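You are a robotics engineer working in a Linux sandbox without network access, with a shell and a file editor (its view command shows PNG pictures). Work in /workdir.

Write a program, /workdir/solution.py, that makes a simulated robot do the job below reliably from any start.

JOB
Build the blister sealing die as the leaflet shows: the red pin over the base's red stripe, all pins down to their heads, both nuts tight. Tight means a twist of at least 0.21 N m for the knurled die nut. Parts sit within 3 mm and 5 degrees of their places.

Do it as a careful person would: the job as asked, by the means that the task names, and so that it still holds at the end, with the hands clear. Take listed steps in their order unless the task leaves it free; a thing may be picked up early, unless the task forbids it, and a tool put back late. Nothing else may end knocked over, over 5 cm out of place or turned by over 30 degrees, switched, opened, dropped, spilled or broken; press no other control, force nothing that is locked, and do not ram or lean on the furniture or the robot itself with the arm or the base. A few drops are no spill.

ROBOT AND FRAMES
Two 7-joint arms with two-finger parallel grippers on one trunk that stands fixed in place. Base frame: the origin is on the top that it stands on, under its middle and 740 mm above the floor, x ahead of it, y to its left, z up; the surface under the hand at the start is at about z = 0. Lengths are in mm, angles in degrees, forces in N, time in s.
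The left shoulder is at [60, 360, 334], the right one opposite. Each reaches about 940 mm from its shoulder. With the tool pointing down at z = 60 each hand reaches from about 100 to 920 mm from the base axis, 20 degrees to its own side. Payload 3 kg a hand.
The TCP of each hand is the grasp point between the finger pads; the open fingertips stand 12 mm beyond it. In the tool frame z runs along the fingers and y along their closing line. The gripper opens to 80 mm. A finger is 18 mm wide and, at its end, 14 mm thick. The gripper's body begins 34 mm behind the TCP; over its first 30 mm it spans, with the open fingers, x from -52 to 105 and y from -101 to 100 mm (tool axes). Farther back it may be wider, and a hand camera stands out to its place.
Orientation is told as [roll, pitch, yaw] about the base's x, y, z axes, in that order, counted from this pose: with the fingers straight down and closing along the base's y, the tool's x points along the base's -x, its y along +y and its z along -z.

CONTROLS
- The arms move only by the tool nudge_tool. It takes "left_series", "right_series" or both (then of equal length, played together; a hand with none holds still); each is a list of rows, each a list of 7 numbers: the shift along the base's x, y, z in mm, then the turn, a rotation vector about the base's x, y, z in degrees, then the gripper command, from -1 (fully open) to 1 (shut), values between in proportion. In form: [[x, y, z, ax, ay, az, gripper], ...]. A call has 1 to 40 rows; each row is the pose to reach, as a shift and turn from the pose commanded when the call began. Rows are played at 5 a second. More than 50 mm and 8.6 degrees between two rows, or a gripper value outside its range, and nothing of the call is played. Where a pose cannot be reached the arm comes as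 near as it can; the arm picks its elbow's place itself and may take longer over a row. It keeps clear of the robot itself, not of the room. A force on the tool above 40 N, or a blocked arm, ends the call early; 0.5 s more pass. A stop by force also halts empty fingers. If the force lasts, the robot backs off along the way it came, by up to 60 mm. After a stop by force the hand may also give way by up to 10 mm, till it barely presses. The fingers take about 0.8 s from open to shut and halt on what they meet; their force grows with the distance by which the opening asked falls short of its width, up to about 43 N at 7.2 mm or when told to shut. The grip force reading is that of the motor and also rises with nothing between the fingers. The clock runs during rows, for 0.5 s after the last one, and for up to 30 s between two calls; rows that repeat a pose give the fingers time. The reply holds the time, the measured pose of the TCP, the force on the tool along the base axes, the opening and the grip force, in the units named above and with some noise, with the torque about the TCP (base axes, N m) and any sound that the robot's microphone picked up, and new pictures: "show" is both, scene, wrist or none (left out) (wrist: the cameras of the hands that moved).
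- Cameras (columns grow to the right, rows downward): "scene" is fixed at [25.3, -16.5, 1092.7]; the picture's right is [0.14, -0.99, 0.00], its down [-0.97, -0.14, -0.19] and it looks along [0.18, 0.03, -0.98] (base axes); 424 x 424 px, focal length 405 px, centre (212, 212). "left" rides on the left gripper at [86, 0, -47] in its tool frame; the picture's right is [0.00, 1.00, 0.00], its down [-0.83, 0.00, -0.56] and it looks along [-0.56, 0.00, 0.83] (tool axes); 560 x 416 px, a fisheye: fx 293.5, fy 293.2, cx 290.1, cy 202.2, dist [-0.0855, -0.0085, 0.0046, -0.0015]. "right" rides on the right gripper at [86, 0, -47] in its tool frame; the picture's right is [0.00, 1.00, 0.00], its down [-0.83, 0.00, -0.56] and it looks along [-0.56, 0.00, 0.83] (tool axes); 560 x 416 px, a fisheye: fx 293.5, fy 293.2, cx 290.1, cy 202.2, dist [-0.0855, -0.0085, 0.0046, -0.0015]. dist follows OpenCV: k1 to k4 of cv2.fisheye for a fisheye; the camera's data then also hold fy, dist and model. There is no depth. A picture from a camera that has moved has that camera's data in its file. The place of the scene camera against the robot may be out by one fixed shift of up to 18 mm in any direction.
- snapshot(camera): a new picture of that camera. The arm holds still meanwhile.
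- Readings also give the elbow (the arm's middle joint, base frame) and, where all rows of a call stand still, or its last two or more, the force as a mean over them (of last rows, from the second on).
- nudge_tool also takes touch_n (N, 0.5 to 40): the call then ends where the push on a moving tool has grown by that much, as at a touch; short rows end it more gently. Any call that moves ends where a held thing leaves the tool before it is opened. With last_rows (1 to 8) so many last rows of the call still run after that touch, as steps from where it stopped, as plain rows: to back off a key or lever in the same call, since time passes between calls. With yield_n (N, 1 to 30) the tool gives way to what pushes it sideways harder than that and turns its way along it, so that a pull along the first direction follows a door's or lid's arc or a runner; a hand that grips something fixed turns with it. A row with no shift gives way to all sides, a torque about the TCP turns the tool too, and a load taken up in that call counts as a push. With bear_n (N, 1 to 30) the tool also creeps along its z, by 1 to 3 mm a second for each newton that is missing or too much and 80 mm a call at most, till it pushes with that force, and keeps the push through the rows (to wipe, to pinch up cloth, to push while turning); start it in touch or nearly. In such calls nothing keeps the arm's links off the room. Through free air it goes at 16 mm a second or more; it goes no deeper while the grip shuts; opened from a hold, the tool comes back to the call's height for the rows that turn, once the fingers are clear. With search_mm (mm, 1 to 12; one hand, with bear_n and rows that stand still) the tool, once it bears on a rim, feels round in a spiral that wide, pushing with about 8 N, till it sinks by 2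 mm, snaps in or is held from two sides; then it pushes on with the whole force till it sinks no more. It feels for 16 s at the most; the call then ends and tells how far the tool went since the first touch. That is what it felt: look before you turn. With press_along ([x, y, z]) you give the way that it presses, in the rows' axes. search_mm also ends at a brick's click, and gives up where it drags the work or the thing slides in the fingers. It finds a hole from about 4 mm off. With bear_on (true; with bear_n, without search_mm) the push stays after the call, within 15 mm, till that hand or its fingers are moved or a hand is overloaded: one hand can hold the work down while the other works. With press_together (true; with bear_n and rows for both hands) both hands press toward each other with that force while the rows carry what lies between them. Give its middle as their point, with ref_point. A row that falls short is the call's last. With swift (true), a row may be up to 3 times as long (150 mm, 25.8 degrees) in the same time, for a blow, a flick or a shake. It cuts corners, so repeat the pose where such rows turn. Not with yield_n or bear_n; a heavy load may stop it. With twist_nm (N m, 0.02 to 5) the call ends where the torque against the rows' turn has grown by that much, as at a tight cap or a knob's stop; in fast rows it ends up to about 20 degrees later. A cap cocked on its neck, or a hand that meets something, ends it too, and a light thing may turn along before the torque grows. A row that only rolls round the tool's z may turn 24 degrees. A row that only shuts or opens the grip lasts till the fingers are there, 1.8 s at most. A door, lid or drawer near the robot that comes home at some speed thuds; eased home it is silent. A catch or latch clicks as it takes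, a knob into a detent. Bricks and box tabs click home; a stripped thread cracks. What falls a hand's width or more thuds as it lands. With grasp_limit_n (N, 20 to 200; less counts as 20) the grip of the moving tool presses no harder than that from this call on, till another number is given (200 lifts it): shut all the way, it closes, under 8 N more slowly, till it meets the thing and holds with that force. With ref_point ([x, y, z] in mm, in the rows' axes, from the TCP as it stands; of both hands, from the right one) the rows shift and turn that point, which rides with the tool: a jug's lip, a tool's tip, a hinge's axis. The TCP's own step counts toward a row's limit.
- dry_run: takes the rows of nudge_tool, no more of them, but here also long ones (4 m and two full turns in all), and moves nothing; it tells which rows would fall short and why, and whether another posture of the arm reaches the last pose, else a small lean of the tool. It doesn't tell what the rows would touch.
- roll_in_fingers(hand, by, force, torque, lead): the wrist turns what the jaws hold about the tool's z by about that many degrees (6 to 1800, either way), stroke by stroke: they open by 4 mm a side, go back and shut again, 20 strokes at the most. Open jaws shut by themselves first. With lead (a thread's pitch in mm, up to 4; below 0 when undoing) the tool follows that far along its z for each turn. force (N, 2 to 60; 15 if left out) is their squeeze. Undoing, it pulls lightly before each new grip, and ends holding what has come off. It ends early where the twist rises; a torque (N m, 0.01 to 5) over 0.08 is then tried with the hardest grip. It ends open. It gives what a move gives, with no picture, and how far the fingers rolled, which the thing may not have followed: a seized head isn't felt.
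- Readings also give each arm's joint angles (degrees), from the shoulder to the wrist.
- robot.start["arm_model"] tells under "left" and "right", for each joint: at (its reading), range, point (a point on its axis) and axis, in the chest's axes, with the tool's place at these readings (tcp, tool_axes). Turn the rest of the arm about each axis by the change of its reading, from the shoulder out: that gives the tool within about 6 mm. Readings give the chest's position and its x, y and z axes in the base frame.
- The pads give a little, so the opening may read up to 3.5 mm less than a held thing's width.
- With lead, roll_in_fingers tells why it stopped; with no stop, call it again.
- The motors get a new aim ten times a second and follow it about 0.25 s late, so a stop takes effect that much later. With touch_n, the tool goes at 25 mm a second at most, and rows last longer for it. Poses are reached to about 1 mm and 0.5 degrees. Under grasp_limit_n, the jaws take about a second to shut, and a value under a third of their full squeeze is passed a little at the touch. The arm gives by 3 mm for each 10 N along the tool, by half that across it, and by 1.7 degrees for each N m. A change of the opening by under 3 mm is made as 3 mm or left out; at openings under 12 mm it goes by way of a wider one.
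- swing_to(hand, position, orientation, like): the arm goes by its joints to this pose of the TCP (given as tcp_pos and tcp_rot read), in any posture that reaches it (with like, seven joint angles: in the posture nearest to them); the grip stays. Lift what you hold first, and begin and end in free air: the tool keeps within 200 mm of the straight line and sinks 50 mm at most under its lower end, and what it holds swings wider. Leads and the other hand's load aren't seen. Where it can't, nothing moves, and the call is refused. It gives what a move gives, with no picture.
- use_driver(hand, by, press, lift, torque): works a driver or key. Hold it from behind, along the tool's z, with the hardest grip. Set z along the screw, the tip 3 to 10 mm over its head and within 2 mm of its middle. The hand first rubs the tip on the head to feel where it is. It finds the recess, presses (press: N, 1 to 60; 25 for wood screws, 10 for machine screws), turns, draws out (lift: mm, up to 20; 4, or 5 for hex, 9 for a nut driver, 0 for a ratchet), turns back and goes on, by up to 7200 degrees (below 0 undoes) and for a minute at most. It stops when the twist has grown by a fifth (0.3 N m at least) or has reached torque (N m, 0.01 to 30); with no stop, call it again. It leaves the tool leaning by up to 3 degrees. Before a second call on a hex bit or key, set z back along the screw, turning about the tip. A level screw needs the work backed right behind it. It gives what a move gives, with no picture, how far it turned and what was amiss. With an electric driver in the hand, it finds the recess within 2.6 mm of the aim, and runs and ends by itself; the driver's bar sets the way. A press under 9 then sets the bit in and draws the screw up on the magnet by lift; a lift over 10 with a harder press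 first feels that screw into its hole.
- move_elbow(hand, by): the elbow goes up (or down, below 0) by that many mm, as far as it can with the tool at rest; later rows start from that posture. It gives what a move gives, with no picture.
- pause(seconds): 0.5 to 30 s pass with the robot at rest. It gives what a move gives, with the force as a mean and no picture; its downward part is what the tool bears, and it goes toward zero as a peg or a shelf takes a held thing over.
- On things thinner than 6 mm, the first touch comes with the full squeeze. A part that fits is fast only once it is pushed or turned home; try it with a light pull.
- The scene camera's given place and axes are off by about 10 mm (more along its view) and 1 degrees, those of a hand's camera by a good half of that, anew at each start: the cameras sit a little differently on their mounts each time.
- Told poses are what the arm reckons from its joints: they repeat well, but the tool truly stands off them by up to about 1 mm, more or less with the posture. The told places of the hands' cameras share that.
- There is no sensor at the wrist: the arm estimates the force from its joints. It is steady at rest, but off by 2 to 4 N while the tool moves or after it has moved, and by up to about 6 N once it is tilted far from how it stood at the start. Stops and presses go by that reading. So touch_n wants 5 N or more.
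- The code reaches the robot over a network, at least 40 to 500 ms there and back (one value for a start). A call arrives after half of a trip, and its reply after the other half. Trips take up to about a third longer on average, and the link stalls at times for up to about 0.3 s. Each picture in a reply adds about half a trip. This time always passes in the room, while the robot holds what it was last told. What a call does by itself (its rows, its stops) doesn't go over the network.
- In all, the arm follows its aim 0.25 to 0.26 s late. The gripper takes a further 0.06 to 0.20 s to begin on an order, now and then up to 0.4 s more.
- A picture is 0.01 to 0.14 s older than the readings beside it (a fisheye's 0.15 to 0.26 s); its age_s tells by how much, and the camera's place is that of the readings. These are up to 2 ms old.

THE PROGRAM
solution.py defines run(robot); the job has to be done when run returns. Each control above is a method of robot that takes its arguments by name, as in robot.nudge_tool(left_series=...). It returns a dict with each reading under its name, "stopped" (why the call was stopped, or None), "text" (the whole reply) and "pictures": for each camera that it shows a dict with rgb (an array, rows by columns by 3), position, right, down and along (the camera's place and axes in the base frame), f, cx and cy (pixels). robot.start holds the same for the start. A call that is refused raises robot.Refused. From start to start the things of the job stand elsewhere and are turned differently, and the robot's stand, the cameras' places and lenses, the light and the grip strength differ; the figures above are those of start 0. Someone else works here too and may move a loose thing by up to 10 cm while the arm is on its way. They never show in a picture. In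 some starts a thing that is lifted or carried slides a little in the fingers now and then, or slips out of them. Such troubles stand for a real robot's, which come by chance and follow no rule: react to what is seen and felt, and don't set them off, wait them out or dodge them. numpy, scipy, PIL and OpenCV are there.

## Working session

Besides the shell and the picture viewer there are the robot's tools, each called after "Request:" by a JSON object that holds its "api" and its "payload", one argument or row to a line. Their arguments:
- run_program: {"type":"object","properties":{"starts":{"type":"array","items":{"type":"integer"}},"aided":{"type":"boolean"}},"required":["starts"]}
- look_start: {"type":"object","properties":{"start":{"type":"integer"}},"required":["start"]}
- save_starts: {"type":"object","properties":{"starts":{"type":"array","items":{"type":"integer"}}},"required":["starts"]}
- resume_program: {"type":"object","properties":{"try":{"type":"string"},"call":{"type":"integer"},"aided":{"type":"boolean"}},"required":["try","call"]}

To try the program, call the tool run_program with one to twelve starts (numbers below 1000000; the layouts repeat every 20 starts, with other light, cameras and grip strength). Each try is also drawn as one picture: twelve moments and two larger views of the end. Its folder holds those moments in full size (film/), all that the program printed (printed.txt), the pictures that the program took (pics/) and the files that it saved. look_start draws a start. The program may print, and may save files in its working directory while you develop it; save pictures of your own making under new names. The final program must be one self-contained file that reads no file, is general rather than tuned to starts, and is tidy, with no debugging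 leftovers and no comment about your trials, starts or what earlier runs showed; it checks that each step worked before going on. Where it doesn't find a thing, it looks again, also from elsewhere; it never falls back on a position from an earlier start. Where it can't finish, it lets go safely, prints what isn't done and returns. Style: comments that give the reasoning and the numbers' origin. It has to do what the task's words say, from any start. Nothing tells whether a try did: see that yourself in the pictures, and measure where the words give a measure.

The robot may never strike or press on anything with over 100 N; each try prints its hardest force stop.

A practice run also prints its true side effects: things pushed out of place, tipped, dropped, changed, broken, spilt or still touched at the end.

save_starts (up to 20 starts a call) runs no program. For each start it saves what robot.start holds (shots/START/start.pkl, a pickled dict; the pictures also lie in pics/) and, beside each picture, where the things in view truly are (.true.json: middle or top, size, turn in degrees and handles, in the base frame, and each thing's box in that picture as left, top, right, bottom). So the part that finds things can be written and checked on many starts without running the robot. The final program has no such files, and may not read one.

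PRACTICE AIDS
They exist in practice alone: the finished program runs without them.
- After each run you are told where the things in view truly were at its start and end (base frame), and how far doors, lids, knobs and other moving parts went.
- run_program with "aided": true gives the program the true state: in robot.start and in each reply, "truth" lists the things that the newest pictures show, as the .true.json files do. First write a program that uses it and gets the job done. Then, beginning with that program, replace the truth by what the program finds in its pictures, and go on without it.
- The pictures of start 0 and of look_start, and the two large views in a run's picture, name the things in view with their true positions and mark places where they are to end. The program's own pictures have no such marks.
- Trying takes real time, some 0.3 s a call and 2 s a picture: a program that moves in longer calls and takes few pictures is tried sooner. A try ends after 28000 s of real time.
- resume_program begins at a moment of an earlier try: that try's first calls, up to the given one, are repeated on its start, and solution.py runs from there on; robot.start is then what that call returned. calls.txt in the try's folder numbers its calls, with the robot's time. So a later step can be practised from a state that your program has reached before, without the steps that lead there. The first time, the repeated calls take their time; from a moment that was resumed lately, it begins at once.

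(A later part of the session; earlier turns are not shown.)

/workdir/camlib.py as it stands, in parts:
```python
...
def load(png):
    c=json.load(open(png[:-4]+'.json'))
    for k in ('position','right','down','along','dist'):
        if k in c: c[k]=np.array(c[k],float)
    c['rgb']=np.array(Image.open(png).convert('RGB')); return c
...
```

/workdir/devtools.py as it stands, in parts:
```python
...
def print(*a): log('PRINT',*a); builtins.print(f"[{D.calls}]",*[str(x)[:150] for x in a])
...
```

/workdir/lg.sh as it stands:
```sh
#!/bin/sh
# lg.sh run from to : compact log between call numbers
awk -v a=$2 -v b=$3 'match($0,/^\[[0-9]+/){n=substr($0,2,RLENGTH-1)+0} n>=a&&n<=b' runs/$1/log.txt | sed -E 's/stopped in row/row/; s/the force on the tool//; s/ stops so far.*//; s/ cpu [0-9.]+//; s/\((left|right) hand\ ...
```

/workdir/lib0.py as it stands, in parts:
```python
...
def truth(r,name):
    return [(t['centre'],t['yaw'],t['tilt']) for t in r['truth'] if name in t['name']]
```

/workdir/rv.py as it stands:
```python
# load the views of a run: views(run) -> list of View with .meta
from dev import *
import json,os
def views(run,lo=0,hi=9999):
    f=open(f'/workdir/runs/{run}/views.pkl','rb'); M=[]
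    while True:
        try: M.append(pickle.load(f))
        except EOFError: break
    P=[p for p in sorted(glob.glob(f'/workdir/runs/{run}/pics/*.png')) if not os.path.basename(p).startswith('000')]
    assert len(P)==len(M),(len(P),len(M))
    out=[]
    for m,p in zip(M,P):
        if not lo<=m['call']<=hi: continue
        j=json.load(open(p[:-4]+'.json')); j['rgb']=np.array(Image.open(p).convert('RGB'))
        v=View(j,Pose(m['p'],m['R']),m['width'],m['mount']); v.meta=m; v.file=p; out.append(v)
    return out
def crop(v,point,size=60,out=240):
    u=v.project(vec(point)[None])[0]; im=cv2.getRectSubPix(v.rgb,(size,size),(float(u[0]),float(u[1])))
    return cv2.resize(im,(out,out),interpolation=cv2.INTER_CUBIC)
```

```bash
cd /workdir && ./lg.sh 015_start8 196 252 230 | grep -v "^\[[0-9]*\] [lr] [0-9]* \[" | head -40;  python - <<'E'
from rv import *
for v in views('015_start8',215,276): print(v.meta['call'],v.meta['who'][-2:],[(t['centre'],t['tilt']) for t in v.meta['truth'] if 'brass' in t['name']], [(t['centre'],t['tilt'],t['yaw']) for t in v.meta['truth'] if 'gask' in t['name'] or 'cav' in t['name']])
E
```

```text
[201] fit_plate gasket 0.89 [229.2 -465.5 22.1] tilt 0.1 yaw -90.1 truth [230. -465. 21.5] tilt 0 yaw -90.0 ERR [-0.8 -0.5 0.6]
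[202] plan gasket at [229.2 -465.5 22.1] tilt 0.1 yaw -90.1 -> left cost 3.8+0.6 grasp [266.7 -435.5 30. ] rpy [-0.1 -30. -90.1] place [286. -99.3 64. ] rpy [-0. -30. -90.] short 0.0 
[205] l 8 {'touch_n': 7} [266.5 -435.7 30.3] [-0.1 -29.8 -90.1] F [-0.6 -2. 2.3] w 48.9 
[212] fit_held gasket 0.59 change [-0.1 -0.1 0.4] 0.1deg; world [248.7 -129. 91.9] tilt 0.1 yaw -90.1 truth [249. -128. 91.5] tilt 0 yaw -90.0 ERR [-0.3 -1. 0.4]
[215] l 7 {'touch_n': 6} [286.6 -99.8 73.2] [0. -29.9 -90.3] F [1.4 -4.9 0.7] w 36.5 
[216] l 4 {'touch_n': 8} [286.6 -99.9 65. ] [0.1 -29.9 -90.3] F [2.2 -2.4 1.4] w 36.5 STOP row 4 touch
[216] lower gasket ok=True over seat [0.3 -0.6 0.4]
[221] fit_seated gasket n=1 0.89 off [0. -0.5 0. ] tilt 0.1 truth [249. -129. 55.5] tilt 0 yaw -90.0 ERR [-0.4 -0.7 0.4]
[222] plan brass pin at [497.1 146.2 2.6] tilt 0.0 yaw 0.0 -> left cost 0.1+0.1 grasp [497.1 146.2 34.6] rpy [-0. -10. -75.] place [292.5 -169.3 69.9] rpy [0. -10. -105.] short 0.0 
[228] fit_turned brass pin 0.82 [498.2 145.8 0.9] tilt 0.0 yaw 0.0 truth [499. 146. 18.] tilt 0 yaw 67.0 ERR [-0.8 -0.2 0.9]
[229] plan brass pin at [498.2 145.8 0.9] tilt 0.0 yaw 0.0 -> left cost -0.5+0.1 grasp [498.2 145.8 32.9] rpy [-0. -10. -75.] place [292.5 -169.3 69.9] rpy [0. -10. -105.] short 0.0 
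[232] l 8 {'touch_n': 7} [498.2 145.9 33.1] [0. -9.9 -75.3] F [-0.1 -0.1 1.8] w 24.3 
[239] fit_held brass pin 0.84 change [-0.3 0. -0.3] 0.6deg; world [292.3 -169.3 76.1] tilt 0.4 yaw -30.1 truth [293. -169. 93.] tilt 1 yaw 37.0 ERR [-0.6 -0.2 1.1]
[242] l 7 {'touch_n': 6} [293.2 -169. 80.2] [-0.3 -9.2 -105.3] F [2.5 -2.7 1.8] w 11.3 
[243] l 4 {'touch_n': 8} [293.4 -169.2 68.5] [-0.4 -9.2 -105.3] F [3.5 -1.8 4.3] w 11.3 
[243] lower brass pin ok=True over seat [0.7 0.2 -1.4]
[248] fit_seated brass pin n=1 0.46 off [0.2 -0.1 0.4] tilt 0.0 truth [293. -169. 55.] tilt 0 yaw 36.0 ERR [-0.2 -0.3 1.3]
[249] plan brass pin at [420.4 216.9 1.5] tilt 0.0 yaw 0.0 -> left cost 0.0+0.0 grasp [420.4 216.9 33.5] rpy [0. 0. -60.] place [204.5 -129.2 69.9] rpy [0. 0. -120.] short 0.0 
221 ['next_action', 'install'] [([424.0, 264.0, 18.0], 0), ([499.0, 146.0, 18.0], 0), ([422.0, 217.0, 18.0], 0)] [([251.0, -129.0, 45.0], 0, -90.0), ([249.0, -129.0, 53.0], 0, -90.0)]
225 ['install', 'approach'] [([424.0, 264.0, 18.0], 0), ([499.0, 146.0, 18.0], 0), ([422.0, 217.0, 18.0], 0)] [([251.0, -129.0, 45.0], 0, -90.0), ([249.0, -129.0, 53.0], 0, -90.0)]
228 ['install', 'approach'] [([424.0, 264.0, 18.0], 0), ([499.0, 146.0, 18.0], 0), ([422.0, 217.0, 18.0], 0)] [([251.0, -129.0, 45.0], 0, -90.0), ([249.0, -129.0, 53.0], 0, -90.0)]
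239 ['place', 'carry'] [([424.0, 264.0, 18.0], 0), ([293.0, -169.0, 93.0], 1), ([422.0, 217.0, 18.0], 0)] [([251.0, -129.0, 45.0], 0, -90.0), ([249.0, -129.0, 53.0], 0, -90.0)]
248 ['next_action', 'install'] [([424.0, 264.0, 18.0], 0), ([293.0, -169.0, 55.0], 0), ([422.0, 217.0, 18.0], 0)] [([250.0, -129.0, 45.0], 0, -90.0), ([249.0, -129.0, 53.0], 0, -90.0)]
252 ['install', 'approach'] [([424.0, 264.0, 18.0], 0), ([293.0, -169.0, 55.0], 0), ([422.0, 217.0, 18.0], 0)] [([250.0, -129.0, 45.0], 0, -90.0), ([249.0, -129.0, 53.0], 0, -90.0)]
255 ['install', 'approach'] [([424.0, 264.0, 18.0], 0), ([293.0, -169.0, 55.0], 0), ([422.0, 217.0, 18.0], 0)] [([250.0, -129.0, 45.0], 0, -90.0), ([249.0, -129.0, 53.0], 0, -90.0)]
267 ['place', 'carry'] [([424.0, 264.0, 18.0], 0), ([293.0, -169.0, 55.0], 0), ([204.0, -130.0, 92.0], 0)] [([250.0, -129.0, 45.0], 0, -90.0), ([249.0, -129.0, 53.0], 0, -90.0)]
276 ['next_action', 'install'] [([424.0, 264.0, 18.0], 0), ([198.0, -225.0, 18.0], 90), ([202.0, -134.0, 65.0], 26)] [([249.0, -131.0, 45.0], 0, -90.0), ([250.0, -131.0, 53.0], 0, -90.0)]
```

```bash
cd /workdir && F='^\[[0-9]*\] [lr] [0-9]* \[\|^ [ltrb][era][ayc]*[efk] \|^ leaflet\|^ base\|^ nut\|find_turned nut\|^ *$\|take_stock\|dry\|^ [cgrbs]'; ./lg.sh 015_start12 135 300 215 | grep -v "$F" | head -48; echo; ./lg.sh 015_start12 401 407
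```

```text
[137] fit_turned brass pin 0.55 [323.2 -58.8 1.2] tilt 35.1 az -179 yaw -2.3 truth [313. -58. 16.] tilt 37 yaw 13.0 ERR [-0.1 -0.9 -0. ]
[138] plan brass pin at [323.2 -58.8 1.2] tilt 35.1 az -179 yaw -2.3 -> left cost -0.4+0.4 grasp [308.2 -59. 27.4] rpy [0. 10. -179.2] place [385.2 -99.4 30.1] rpy [0. -25.1 -72.5] short 0.0 REST
[141] l 8 {'touch_n': 7} [308.2 -58.9 27.3] [-0.2 10.1 -179.3] F [-1.1 1.3 1.6] w 24.2 
[145] PRINT the brass pin slipped out of the fingers
[166] find_turned brass pin 0.86@[406 -22 18]/0 0.76@[500 121 21]/0 0.41@[272 -77 20]/96 0.35@[228 -523 9]/88 0.34@[211 159 16]/42 0.29@[242 -413 17]/45
[166] find_turned red pin 0.80@[463 146 19]/0 0.27@[221 -197 13]/86 0.26@[280 -197 13]/88
 tray [379.1 -298.3 12. ] tilt 0.0 yaw 87.4
[169] plan brass pin at [285.2 -64.3 21.7] tilt 95.5 az -135 yaw -50.6 -> left cost 0.5+0.1 grasp [266.7 -82.7 26.9] rpy [0. 10. -135.2] place [378.5 -102. 13.6] rpy [0.3 4.5 -180. ] short 0.0 REST
[177] fit_turned brass pin 0.62 [286. -65.3 18.9] tilt 90.8 az -136 yaw -47.0 truth [272. -78. 18.] tilt 90 yaw 134.0 ERR [1. 0.2 0.6]
[192] plan brass pin at [286. -65.3 18.9] tilt 90.8 az -136 yaw -47.0 -> left cost -0.6+0.4 grasp [267.1 -83.6 25.2] rpy [0. 0. -136.] place [377.8 -102.4 12.7] rpy [-3.5 -0.8 -179.9] short 1.5 REST
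[195] l 8 {'touch_n': 7} [267. -83.4 25.1] [-0.1 -0.2 -135.9] F [0.5 0.4 1.1] w 24.4 
[202] fit_held brass pin 0.66 change [-2.9 1. 2.9] 13.2deg; world [400.6 -102.3 22.9] tilt 103.1 az 179 yaw -104.0 truth [386. -102. 25.] tilt 89 yaw 81.0 ERR [-2.9 0. -6.2]
[202] PRINT the brass pin sits badly in the fingers
[208] fit_held brass pin 0.63 change [-0.1 0.2 -0.8] 0.4deg; world [538.7 219.2 26.7] tilt 90.5 az -45 yaw 44.4 truth [549. 209. 32.] tilt 76 yaw 160.0 ERR [2.4 -2.5 -5.4]
[211] l 3 {'touch_n': 8} [553.7 204.8 18.2] [-3.9 -14.7 -43.7] F [1.5 1. 2.9] w 11.6 
[211] lower brass pin ok=True over seat [0.2 0.5 -1.7]
[236] find_turned brass pin 0.72@[406 -22 18]/0 0.67@[500 121 22]/0 0.59@[547 203 7]/94 0.32@[230 -420 9]/90 0.29@[231 -521 13]/98
[236] find_turned red pin 0.66@[462 145 20]/0 0.25@[218 -197 15]/105 0.22@[280 -199 19]/98 0.20@[485 -356 52]/35
 tray [375.7 -297.9 12. ] tilt 0.0 yaw -92.6
[237] plan cavity plate at [229.2 205.2 26. ] tilt 0.0 yaw -89.9 -> right cost 0.0+0.3 grasp [266.7 205.3 26.5] rpy [0. 0. 90.1] place [287.3 -128.5 50. ] rpy [0. 0. 90.4] short 0.0 
[243] fit_plate cavity plate 0.67 [229.7 205.3 26.5] tilt 0.3 yaw -89.5 truth [230. 205. 26.] tilt 0 yaw -90.0 ERR [-0.3 0.3 0.5]
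[244] plan cavity plate at [229.7 205.3 26.5] tilt 0.3 yaw -89.5 -> right cost -0.6+0.3 grasp [267.2 205.6 27. ] rpy [0. 0. 90.5] place [287.3 -128.5 50. ] rpy [-0. 0.3 90.4] short 0.0 
[247] r 8 {'touch_n': 7} [267. 205.6 27.5] [0.3 0. 90.8] F [1.2 1.1 0.9] w 49.0 
[254] fit_held cavity plate 0.58 change [0.6 0.2 -0.3] 0.1deg; world [248.9 -129.7 97. ] tilt 0.2 yaw -89.1 truth [249. -130. 96.] tilt 0 yaw -90.0 ERR [-0.1 0.3 1. ]
[257] r 7 {'touch_n': 6} [287.2 -128.7 76.7] [0. 0. 90.8] F [1.2 0.1 -4. ] w 36.9 STOP row 5 touch
[258] r 3 {'bear_n': 8, 'search_mm': 5, 'press_along': [0, 0, -1]} [287.8 -128.6 46.8] [8. 0.3 91. ] F [1.2 -0.4 -2.7] w 37.1 STOP row 3 it sank and bears again, or is held from two sides; the commande the right too
[259] r 1 {'touch_n': 8} [287.7 -128.9 48.5] [8. 0.3 91. ] F [1.1 -0.7 -4.2] w 37.1 
[259] lower cavity plate ok=True over seat [0.5 -1.3 3.5]
[264] fit_seated cavity plate n=1 0.70 off [0.2 -0.6 0.9] tilt 0.4 truth [250. -130. 50.] tilt 0 yaw -90.0 ERR [-0.1 0.6 0.4]
[294] PRINT no way was found to take the gasket

[401] l 1 [287.1 -129.4 61.5] [-0.5 0. -89.3] F [0.3 1.6 0.5] w 49.5 
[402] l 3 [287.5 -129.5 78.6] [-0.5 0. -89.3] F [-1.2 0. 0.3] w 49.5 
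[403] l 1 [287.6 -129. 103.6] [-0.4 -0.1 -89. ] F [-0.5 0.6 0.9] w 49.5 
[405] fit_seated gasket n=1 0.92 off [1.5 -1.9 0.8] tilt 0.3 truth [250. -131. 55.5] tilt 0 yaw -90.0 ERR [1.1 0.8 0.3]
[406] plan brass pin at [535.2 212. 9. ] tilt 104.2 az -41 yaw 61.3 -> left cost 0.0+0.6 grasp [554.6 195.5 13.5] rpy [0. 0. -40.6] place [472.6 259.5 16.6] rpy [-4.4 -14.1 -133.9] short 0.0 REST
[407] l 19 [554.4 195.9 128.2] [0. -0.2 -40.3] F [-2.4 -0.6 1.8] w 23.5 
```

```bash
cd /workdir && F='^\[[0-9]*\] [lr] [0-9]* \[\|^ [ltrb][era][ayc]*[efk] \|^ leaflet\|^ base\|^ nut\|find_turned nut\|^ *$\|take_stock\|dry\|^ [cgrbs]\|^ tray'; ./lg.sh 015_start12 407 760 215 | grep -v "$F" | grep -v "touch_n': 7" | cut -c1-200 | head -60; ./lg.sh 015_start12 735 760 250 | grep "dry" | head -8; grep -n "passed its limit" runs/015_start12/log.txt | cut -c1-200
```

```text
[412] fit_turned brass pin 0.66 [534.9 216.5 6.8] tilt 90.7 az -44 yaw 46.6 truth [548. 203. 6.] tilt 90 yaw -135.0 ERR [-0.2 1. 0.6]
[413] plan brass pin at [534.9 216.5 6.8] tilt 90.7 az -44 yaw 46.6 -> left cost -0.6+0.6 grasp [553.7 198.2 13.5] rpy [0. 0. -44.3] place [469.6 258.8 13. ] rpy [6.7 -0.7 -135.1] short 2.6 REST
[424] fit_held brass pin 0.64 change [0. 1.2 0.6] 1.1deg; world [489.3 275.7 24.6] tilt 88.8 az -135 yaw -46.6 truth [476. 264. 24.] tilt 89 yaw 135.0 ERR [0.5 -0.9 1. ]
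[427] l 2 {'touch_n': 8} [468.6 259.9 14.3] [6.8 0.1 -134.6] F [1.5 0.9 2.9] w 11.6 STOP row 2 touch
[427] lower brass pin ok=True over seat [-0.6 0.2 2.5]
[431] plan brass pin at [488.7 276.7 6. ] tilt 90.0 az -135 yaw -45.0 -> left cost 3.3+2.7 grasp [470.2 258.2 17.3] rpy [-0. 40. -135.] place [299.3 -158.6 63.2] rpy [-0. -50. -120.] short 6.7 
[438] fit_turned brass pin 0.52 [491.9 272.5 4.8] tilt 85.6 az -134 yaw -39.9 truth [479. 260. 6.] tilt 90 yaw 136.0 ERR [0.3 -0.3 0.2]
[439] plan brass pin at [491.9 272.5 4.8] tilt 85.6 az -134 yaw -39.9 -> left cost 1.6+2.2 grasp [470.8 250.9 17.1] rpy [0. 30. -134.4] place [298.7 -159.9 68. ] rpy [0. -55.6 -120.9] short 1.5 
[449] fit_held brass pin 0.27 change [-0.6 -0. -0.4] 0.0deg; world [293.3 -168.4 75.8] tilt 0.3 yaw 15.3 truth [294. -169. 93.] tilt 4 yaw 70.0 ERR [-0.6 0.6 0.8]
[452] l 7 {'touch_n': 6} [298.6 -159.7 81. ] [-0.5 -55.8 -120.2] F [-0.4 3. 3.6] w 11.2 STOP row 7 touch
[453] l 5 {'touch_n': 8} [298.5 -159.9 80.4] [-0.5 -55.8 -120.2] F [-0.9 0.9 2.5] w 11.2 STOP row 3 touch
[454] l 7 {'touch_n': 25} [298.3 -160.2 68.7] [-0.5 -55.8 -120.2] F [0.8 2. 4.2] w 11.2 
[454] lower brass pin ok=True over seat [-0.4 -0.2 0.6]
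[459] fit_seated brass pin n=1 0.15 off [-0.3 0.2 18. ] tilt 0.0 truth [294. -169. 55.] tilt 0 yaw 70.0 ERR [-0.7 0.8 18. ]
[476] fit_seated brass pin n=5 0.46 off [0.4 0.2 -0.1] tilt 0.0 truth [294. -169. 55.] tilt 0 yaw 70.0 ERR [-0. 0.8 -0.1]
[477] plan brass pin at [405.3 -22.4 1.4] tilt 0.0 yaw 0.0 -> left cost 0.1+0.0 grasp [405.3 -22.4 33.4] rpy [0. 0. -30.] place [205.6 -128.4 69. ] rpy [0. 0. -120.] short 0.0 
[483] fit_turned brass pin 0.79 [406. -22.2 0.5] tilt 0.0 yaw 0.0 truth [406. -24. 18.] tilt 0 yaw -177.0 ERR [-0. 1.8 0.5]
[484] plan brass pin at [406. -22.2 0.5] tilt 0.0 yaw 0.0 -> left cost -0.5+0.0 grasp [406. -22.2 32.5] rpy [0. 0. -30.] place [205.6 -128.4 69. ] rpy [0. 0. -120.] short 0.0 
[494] fit_held brass pin 0.68 change [0.2 0.9 -0. ] 0.6deg; world [206.2 -128.4 75.2] tilt 0.4 yaw -89.5 truth [205. -129. 93.] tilt 1 yaw 93.0 ERR [1.1 0.5 0.2]
[497] l 7 {'touch_n': 6} [204.9 -128.2 79.8] [0. -0.7 -119.7] F [0.1 -1.1 3.1] w 11.6 
[498] l 4 {'touch_n': 8} [204.9 -128.5 69.6] [0. -0.7 -119.7] F [0.7 4.5 6.9] w 11.6 
[498] lower brass pin ok=True over seat [0.1 -0.6 0.3]
[503] fit_seated brass pin n=1 0.46 off [0.5 -0.1 0.6] tilt 0.0 truth [205. -129. 55.] tilt 0 yaw 93.0 ERR [1.1 0.6 0.6]
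[504] plan brass pin at [501.6 119.9 1.2] tilt 0.0 yaw 0.0 -> left cost 0.1+0.1 grasp [501.6 119.9 33.2] rpy [-0. -10. -75.] place [293.6 -88.4 69. ] rpy [0. -10. -105.] short 0.0 
[511] fit_turned brass pin 0.77 [502.5 120.5 1.2] tilt 0.0 yaw 0.0 truth [502. 119. 18.] tilt 0 yaw -78.0 ERR [0.5 1.5 1.2]
[512] plan brass pin at [502.5 120.5 1.2] tilt 0.0 yaw 0.0 -> left cost -0.5+0.1 grasp [502.5 120.5 33.2] rpy [-0. -10. -75.] place [293.6 -88.4 69. ] rpy [0. -10. -105.] short 0.0 
[519] PRINT the brass pin slipped out of the fingers
[539] find_turned brass pin 0.43@[370 -36 6]/84 0.37@[268 285 17]/40 0.34@[205 286 15]/53 0.32@[187 501 12]/38 0.32@[188 105 16]/40 0.29@[198 -364 14]/38
[539] find_turned red pin 0.69@[462 147 21]/0 0.26@[489 -191 52]/94 0.22@[243 -191 20]/102 0.22@[499 -143 77]/46
[542] plan brass pin at [356.8 -47.6 3.8] tilt 84.4 az 41 yaw -43.8 -> left cost 3.4+2.7 grasp [376.4 -30.4 17.1] rpy [-0. 30. 41.3] place [300.6 -80.4 64.3] rpy [-0. -54.4 -131.4] short 5.3 
[549] fit_turned brass pin 0.52 [356.2 -47.6 5.1] tilt 86.1 az 40 yaw -47.4 truth [371. -36. 6.] tilt 90 yaw -49.0 ERR [-1. -0.1 0.3]
[550] plan brass pin at [356.2 -47.6 5.1] tilt 86.1 az 40 yaw -47.4 -> left cost 0.1+0.6 grasp [376.3 -30.8 15.1] rpy [0. -10. -140.1] place [463.2 265.2 14.2] rpy [5.5 -13.8 -1.3] short 2.4 REST
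[558] fit_turned brass pin 0.53 [356.8 -48.4 6.1] tilt 90.0 az 39 yaw -50.7 truth [371. -36. 6.] tilt 90 yaw -49.0 ERR [-0.3 -1. 0.1]
[559] plan brass pin at [356.8 -48.4 6.1] tilt 90.0 az 39 yaw -50.7 -> left cost -0.5+0.4 grasp [377.1 -31.8 15.1] rpy [0. -10. -140.7] place [463.7 265.2 15. ] rpy [5.4 -10. -0.9] short 1.3 REST
[570] fit_held brass pin 0.55 change [-0.5 0.5 -0.6] 0.1deg; world [490.4 266.6 26.7] tilt 89.8 az -180 yaw 90.2 truth [473. 266. 26.] tilt 90 yaw 90.0 ERR [-0.6 0.6 0.7]
[573] l 3 {'touch_n': 8} [464. 264.6 15.4] [5.3 -9.9 -0.9] F [-1.9 0.7 7.7] w 11.2 
[573] lower brass pin ok=True over seat [0.3 -0.1 0.9]
[580] plan brass pin at [490. 266. 6.] tilt 90.0 az 180 yaw 90.0 -> right cost 3.6+3.1 grasp [463.8 266. 17.3] rpy [0. 40. -180.] place [299.2 -98.2 62.7] rpy [-0. -50. 120.4] short 7.2 
[588] fit_turned brass pin 0.59 [490.6 264.2 7. ] tilt 92.4 az -179 yaw -101.2 truth [473. 264. 6.] tilt 90 yaw 90.0 ERR [-0.4 -0.2 0.2]
[589] plan brass pin at [490.6 264.2 7. ] tilt 92.4 az -179 yaw -101.2 -> right cost 2.7+3.3 grasp [464.4 263.7 17.3] rpy [0. 40. -178.8] place [298.5 -98.7 62.2] rpy [0. -52.4 116.3] short 7.5 
[599] fit_held brass pin 0.55 change [0.5 0.3 -1.1] 0.5deg; world [292.8 -89. 75.3] tilt 0.9 yaw -74.6 truth [293. -89. 93.] tilt 3 yaw -29.0 ERR [-0. -0.2 0.3]
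[602] r 7 {'touch_n': 6} [298.3 -98.7 74.7] [-0.1 -52.5 116.2] F [2.2 1.1 1.6] w 11.6 STOP row 7 touch
[603] r 3 {'touch_n': 8} [298.3 -98.4 68.5] [0. -52.6 116.1] F [3.1 2.4 4.6] w 11.4 
[603] lower brass pin ok=True over seat [-0.3 -0.1 5.6]
[608] fit_seated brass pin n=1 0.38 off [-0.2 -0.3 1.1] tilt 0.0 truth [294. -89. 55.] tilt 0 yaw -32.0 ERR [-0.7 0.2 0.6]
[611] plan red pin at [461.8 146.5 3.4] tilt 0.0 yaw 0.0 -> left cost 0.3+0.0 grasp [461.8 146.5 35.4] rpy [0. 0. -75.] place [249.6 -199.2 69. ] rpy [0. 0. -120.] short 0.0 
[618] fit_turned red pin 0.84 [464.5 145.1 1.3] tilt 0.0 yaw 0.0 truth [464. 144. 18.] tilt 0 yaw -153.0 ERR [0.5 1.1 1.3]
[647] plan red pin at [464.5 145.1 1.3] tilt 0.0 yaw 0.0 -> left cost -0.6+0.0 grasp [464.5 145.1 33.3] rpy [0. 0. -75.] place [548. 208. 32.] rpy [0. 0. -60.] short 0.0 REST
[657] fit_held red pin 0.82 change [-0.7 1.3 0.3] 0.8deg; world [549.2 208.5 19.1] tilt 1.0 yaw 14.9 truth [549. 208. 36.] tilt 0 yaw -138.0 ERR [-0.1 0.7 1.1]
[660] l 3 {'touch_n': 8} [546.6 208.1 33. ] [-0.1 0.5 -60.2] F [0.3 0. 4. ] w 11.6 STOP row 3 touch
[660] lower red pin ok=True over seat [-0.1 0.2 0.7]
[692] plan red pin at [548. 208. 0.] tilt 0.0 yaw 15.0 -> left cost 0.0+0.0 grasp [548. 208. 32.] rpy [0. 0. -60.] place [484. 144. 32.] rpy [0. 0. -75.] short 0.0 REST
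[698] fit_turned red pin 0.78 [547.6 209. 1.6] tilt 0.0 yaw 0.0 truth [547. 208. 18.] tilt 0 yaw -138.0 ERR [0.6 1. 1.6]
[707] plan red pin at [547.6 209. 1.6] tilt 0.0 yaw 0.0 -> right cost 1.0+1.7 grasp [547.6 209. 33.6] rpy [0. 20. 165.] place [250.3 -199.6 68.5] rpy [-0. 20. 75.4] short 1.3 
[714] fit_turned red pin 0.86 [547.5 207.8 0.6] tilt 0.0 yaw 0.0 truth [547. 208. 18.] tilt 0 yaw -138.0 ERR [0.5 -0.2 0.6]
[715] plan red pin at [547.5 207.8 0.6] tilt 0.0 yaw 0.0 -> right cost 0.0+1.7 grasp [547.5 207.8 32.6] rpy [0. 20. 165.] place [250.3 -199.6 68.5] rpy [-0. 20. 75.4] short 1.3 
[725] fit_held red pin 0.65 change [0. 0.1 -0.5] 0.0deg; world [250.1 -199.3 74.8] tilt 0.4 yaw -89.6 truth [250. -199. 92.] tilt 0 yaw 133.0 ERR [-0. -0.3 0.8]
[728] r 7 {'touch_n': 6} [249.6 -199.4 84.2] [-0.3 19.4 75.2] F [1.2 -0.1 0.2] w 11.7 STOP row 6 touch
[729] r 3 {'bear_n': 8, 'search_mm': 5, 'press_along': [0, 0, -1]} [249.1 -203.4 69.5] [-0.1 18.9 75.4] F [1.1 1.3 0.1] w 11.7 STOP row 3 it sank and bears again, or is held from two sides; the comman
[730] r 1 {'touch_n': 8} [249.1 -203.2 69.5] [-0.1 18.9 75.4] F [1.1 1.5 1.2] w 11.7 STOP row 1 touch
360:[399 706s]      nudge l 3 {'bear_n': 8, 'search_mm': 5, 'press_along': [0, 0, -1]} [ 287.5 -129.5   61.5] [ -0.4   0.  -89.2] F [-0.2  3.   4.9] Tz -0.12 w 36.5 q7 3 ez 559 STOP stopped in row 3 (
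```

```bash
cd /workdir && ./lg.sh 015_start12 609 630 330 | cut -c1-300 | head -14; ./lg.sh 015_start12 731 760 250 | grep -v '^\[[0-9]*\] [lr] [0-9]* \[' | head -20; ./lg.sh 015_start12 265 275 330 | head -8
```

```text
[609] r 20 [398.1 -528.6 391.5] [-0.1 -4.8 10.7] F [1.7 1. -0.5] w 24.4 
[610] r 2 [369.1 -559.7 419.5] [-0.1 -0.4 -0.1] F [0.9 2.1 -0.6] w 24.4 
[611] plan red pin at [461.8 146.5 3.4] tilt 0.0 yaw 0.0 -> left cost 0.3+0.0 grasp [461.8 146.5 35.4] rpy [0. 0. -75.] place [249.6 -199.2 69. ] rpy [0. 0. -120.] short 0.0 
[612] l 20 [480.8 240.4 203.4] [0.1 -0.1 -59.9] F [-0.8 2.4 -0.4] w 24.2 
[613] l 5 [461.3 146.2 150. ] [0.1 0. -75.2] F [-0.2 0.8 0.7] w 24.2 
[616] l 3 [461.3 146.7 80.3] [0.1 0. -75.1] F [0.3 0.2 1.9] w 24.2 
[618] fit_turned red pin 0.84 [464.5 145.1 1.3] tilt 0.0 yaw 0.0 truth [464. 144. 18.] tilt 0 yaw -153.0 ERR [0.5 1.1 1.3]
[619] dry left hand would fall short: row 12, 13, 14, 15, 16 (row 12: joint 1 at its end (1 is at the shoulder); short by 34.0 mm and 3.0 degrees; another posture of the arm reache
[621] dry left hand would fall short: row 12, 13, 14, 15, 16 (row 12: joint 1 at its end (1 is at the shoulder); short by 33.0 mm and 0.0 degrees; another posture of the arm reache
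[623] dry left hand would fall short: row 12, 13, 14, 15, 16 (row 12: joint 1 at its end (1 is at the shoulder); short by 34.0 mm and 7.0 degrees; another posture of the arm reache
[625] dry left hand would fall short: row 12, 13, 14, 15, 16 (row 12: joint 1 at its end (1 is at the shoulder); short by 33.0 mm and 2.0 degrees; another posture of the arm reache
[627] dry left hand would fall short: row 12, 13, 14, 15, 16 (row 12: joint 1 at its end (1 is at the shoulder); short by 34.0 mm and 10.0 degrees; another posture of the arm reach
[629] dry left hand would fall short: row 12, 13, 14, 15, 16 (row 12: joint 1 at its end (1 is at the shoulder); short by 35.0 mm and 5.0 degrees; another posture of the arm reache
[735] fit_seated red pin n=1 0.58 off [-0.8 -0.2 -2.4] tilt 0.0 truth [249. -202. 55.] tilt 0 yaw 132.0 ERR [0.5 2.2 -2.9]
[750] fit_seated red pin n=5 0.51 off [-0.5 -0.6 12.3] tilt 0.0 truth [249. -202. 55.] tilt 0 yaw 132.0 ERR [0.8 1.9 11.8]
[751] plan red pin at [249.8 -200.1 48.8] tilt 0.0 yaw -89.6 -> right cost 1.8+1.7 grasp [249.8 -200.1 80.8] rpy [-0. 20. 75.] place [250.3 -199.6 68.5] rpy [-0. 20. 75.] short 1.3 
[757] fit_turned red pin 0.54 [248.9 -202.5 89.8] tilt 180.0 az -108 yaw -36.9 truth [249. -202. 55.] tilt 0 yaw 132.0 ERR [-0.1 -0.5 16.8]
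[757] PRINT no way was found to take the red pin
[265] r 20 [412.2 -390.5 304.8] [2.8 -0.1 32.2] F [-1.7 -0.5 -1.6] w 49.1 
[266] r 11 [368.6 -560.5 420.4] [0.1 -0.3 0.1] F [1.2 1.9 -0.2] w 49.1 
[267] dry left hand would fall short: row 10, 11, 12, 13, 14, 15, 16, 17, 18, 19, 20, 21, 22, 23, 24 (row 10: the arm would meet the other arm; short by 136.0 mm and 7.0 degrees; a
[268] dry left hand would fall short: row 10, 11, 12 (row 10: the arm would meet the other arm; short by 136.0 mm and 7.0 degrees; no clear posture reaches the last pose from here)
[269] dry left hand would fall short: row 10, 11, 12, 13, 14 (row 10: the arm would meet the other arm; short by 71.0 mm and 4.0 degrees; another posture of the arm reaches the las
[270] dry left hand would fall short: row 10, 11, 12 (row 10: the arm would meet the other arm; short by 71.0 mm and 4.0 degrees; no clear posture reaches the last pose from here)
[271] dry left hand would fall short: row 10, 11, 12, 13, 14, 15, 16, 17, 18 (row 10: the arm would meet the other arm; short by 143.0 mm and 8.0 degrees; another posture of the ar
[272] dry left hand would fall short: row 10, 11, 12 (row 10: the arm would meet the other arm; short by 143.0 mm and 8.0 degrees; no clear posture reaches the last pose from here)
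```

```bash
cd /workdir
grep -h fit_held runs/015_*/log.txt | python -c "
import sys,re,numpy as np
for l in sys.stdin:
    m=re.search(r'fit_held (\D+) ([\d.]+) change \[(.*?)\] ([\d.]+)deg.*tilt ([\d.]+).*truth.*tilt (\d+).*ERR \[(.*?)\]',l)
    if not m: print(l[:150]); continue
    c=np.array(m[3].split(),float); e=np.array(m[7].split(),float)
    if np.abs(c).max()>1.5 or float(m[4])>2 or np.abs(e).max()>1.6 or float(m[2])<0.5 or abs(float(m[5])-float(m[6]))>2: print(l[:12],m[1],m[2],'chg',c,m[4],'tilt',m[5],m[6],'err',e)
"; grep -c fit_held runs/015_*/log.txt | tr '\n' ' ' | sed 's/runs.015_//g; s/.log.txt//g'; echo; grep -h "search_mm" runs/015_*/log.txt | wc -l; python - <<'E'
import pickle
s=pickle.load(open('/workdir/shots/0/start.pkl','rb'))
for k in ('left','right'):
    m=s['arm_model'][k]; print(k,m['range'],m['point'],m['axis'])
E
sed -n '614,620p' runs/015_start12/calls.txt | cut -c1-200
```

```text
[102 177s] f spacer 0.70 chg [ 0.2 -0.1  3.7] 0.1 tilt 0.2 0 err [-0.7 -0.1  1. ]
[170 287s] f gasket 0.47 chg [-0.5 -0.2 -0.2] 0.1 tilt 0.3 0 err [ 0.4 -0.6  0.6]
[258 416s] f brass pin 0.69 chg [ 0.2 -0.3 -0.8] 0.1 tilt 0.1 1 err [0.3 1.  2.2]
[253 415s] f brass pin 0.78 chg [ 0.  -0.2 -0.2] 0.5 tilt 0.3 1 err [0.9 1.4 1.7]
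[202 399s] f brass pin 0.66 chg [-2.9  1.   2.9] 13.2 tilt 103.1 89 err [-2.9  0.  -6.2]
[208 410s] f brass pin 0.63 chg [-0.1  0.2 -0.8] 0.4 tilt 90.5 76 err [ 2.4 -2.5 -5.4]
[346 634s] f gasket 0.50 chg [ 4.4 -0.1 13.1] 6.3 tilt 6.1 0 err [ -1.2  -2.6 -13.1]
[351 638s] f gasket 0.50 chg [-0.1  0.  -0.1] 0.1 tilt 0.2 7 err [ -0.6  -2.8 -12.8]
[449 829s] f brass pin 0.27 chg [-0.6 -0.  -0.4] 0.0 tilt 0.3 4 err [-0.6  0.6  0.8]
[599 1122s]  brass pin 0.55 chg [ 0.5  0.3 -1.1] 0.5 tilt 0.9 3 err [-0.  -0.2  0.3]
[75 137s] fi spacer 0.66 chg [ 0.4 -0.3  1.4] 0.1 tilt 0.3 0 err [-0.7  0.4  2.2]
[137 218s] f cavity plate 0.61 chg [0.5 1.  6.5] 0.6 tilt 0.5 1 err [-1.1 -0.1  0.8]
[214 365s] f gasket 0.87 chg [-1.1 -0.5  0.1] 0.4 tilt 0.6 1 err [-0.2  0.2  1.7]
[265 471s] f brass pin 0.78 chg [-0.1 -0.5 -0.9] 0.1 tilt 0.2 1 err [-0.6 -0.2  1.7]
[292 502s] f brass pin 0.81 chg [ 0.5 -0.6  0.2] 0.5 tilt 0.4 0 err [-0.2  0.4  1.8]
[319 534s] f brass pin 0.85 chg [-0.7 -0.5 -0.6] 0.7 tilt 0.7 0 err [-0.   0.7  2.4]
[348 573s] f red pin 0.82 chg [-0.8 -0.4 -0.3] 0.7 tilt 0.9 0 err [-0.7  0.5  2.2]
[103 186s] f spacer 0.71 chg [ 0.2 -0.4  0.1] 0.3 tilt 0.5 0 err [-0.9 -0.1  1.7]
[199 337s] f brass pin 0.73 chg [-0.5 -1.  -0.5] 0.4 tilt 0.5 1 err [-0.4  0.2  2.2]
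[253 407s] f brass pin 0.81 chg [-0.7 -0.7 -0.4] 0.8 tilt 1.3 1 err [0.1 1.  2. ]
[280 440s] f red pin 0.83 chg [ 0.1 -0.5  0.1] 0.5 tilt 0.6 1 err [-0.7  0.9  1.7]
[348 532s] f nut 0.73 chg [-1.8  0.3 -0.5] 0.1 tilt 0.1 0 err [ 3.  -0.2  0.4]
[168 301s] f gasket 0.93 chg [-0.  -0.2 -0.2] 0.1 tilt 0.2 0 err [-0.8  0.5  1.8]
[195 334s] f brass pin 0.80 chg [-0.3 -0.1 -0.1] 0.9 tilt 0.7 0 err [-0.9  1.6  2.4]
[282 457s] f red pin 0.50 chg [-0.1 -0.2 -1.1] 2.2 tilt 2.1 1 err [ 1.1 -0.6  0.8]
[74 135s] fi spacer 0.74 chg [-0.3 -0.6 -0. ] 0.1 tilt 0.2 0 err [-1.   0.3  1.8]
[194 293s] f brass pin 0.83 chg [ 0.1 -0.4 -0.7] 0.8 tilt 1.3 1 err [-1.   0.6  2. ]
[275 384s] f red pin 0.82 chg [ 0.4 -0.6  0.4] 0.4 tilt 0.8 1 err [-0.8  0.4  1.8]
[302 416s] f nut 0.77 chg [ 0.9  0.1 -0.9] 0.3 tilt 0.2 0 err [-1.2  0.7  2.1]
[75 141s] fi spacer 0.65 chg [-0.  -0.1 -0.2] 0.0 tilt 0.2 0 err [-0.4 -0.2  1.8]
[267 428s] f brass pin 0.77 chg [-0.9 -0.1 -0.4] 1.3 tilt 1.1 0 err [-0.  1.  2.]
start1:10 start11:6 start12:15 start16:11 start17:10 start19:1 start2:3 start3:10 start5:10 start6:10 start8:6 start9:10 
11
left [[-164.0, 164.0], [-99.0, 99.0], [-164.0, 164.0], [6.0, 174.0], [-164.0, 164.0], [-33.0, 179.0], [-209.0, 119.0]] [[60.0, 360.0, 0.0], [60.0, 360.0, 0.0], [109.0, 355.8, 312.2], [189.4, 342.5, 299.4], [545.8, 282.3, 145.6], [545.8, 282.3, 145.6], [632.5, 267.4, 38.6]] [[0.0, 0.0, -1.0], [0.085, 0.9964, 0.0], [-0.155, 0.0132, -0.9878], [0.1614, 0.9868, -0.0121], [-0.8056, 0.1388, 0.576], [0.1694, 0.9855, -0.0006], [0.0, 0.0006, 1.0]]
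right [[-164.0, 164.0], [-99.0, 99.0], [-164.0, 164.0], [6.0, 174.0], [-164.0, 164.0], [-33.0, 179.0], [-209.0, 119.0]] [[60.0, -360.0, 0.0], [60.0, -360.0, 0.0], [68.0, -359.3, 315.9], [149.4, -345.7, 313.8], [519.8, -283.6, 198.9], [519.8, -283.6, 198.9], [606.5, -269.0, 91.8]] [[0.0, 0.0, 1.0], [-0.091, 0.9959, 0.0], [0.0254, 0.0023, 0.9997], [-0.1647, 0.9863, 0.0019], [0.8613, 0.1448, -0.487], [-0.1659, 0.9861, -0.0002], [-0.0005, -0.0003, -1.0]]
614 1148.3 s pause
615 1148.5 s snapshot
616 1149.9 s nudge_tool
617 1151.0 s pause
618 1151.2 s snapshot
619 1153.2 s dry_run
620 1153.4 s dry_run
```

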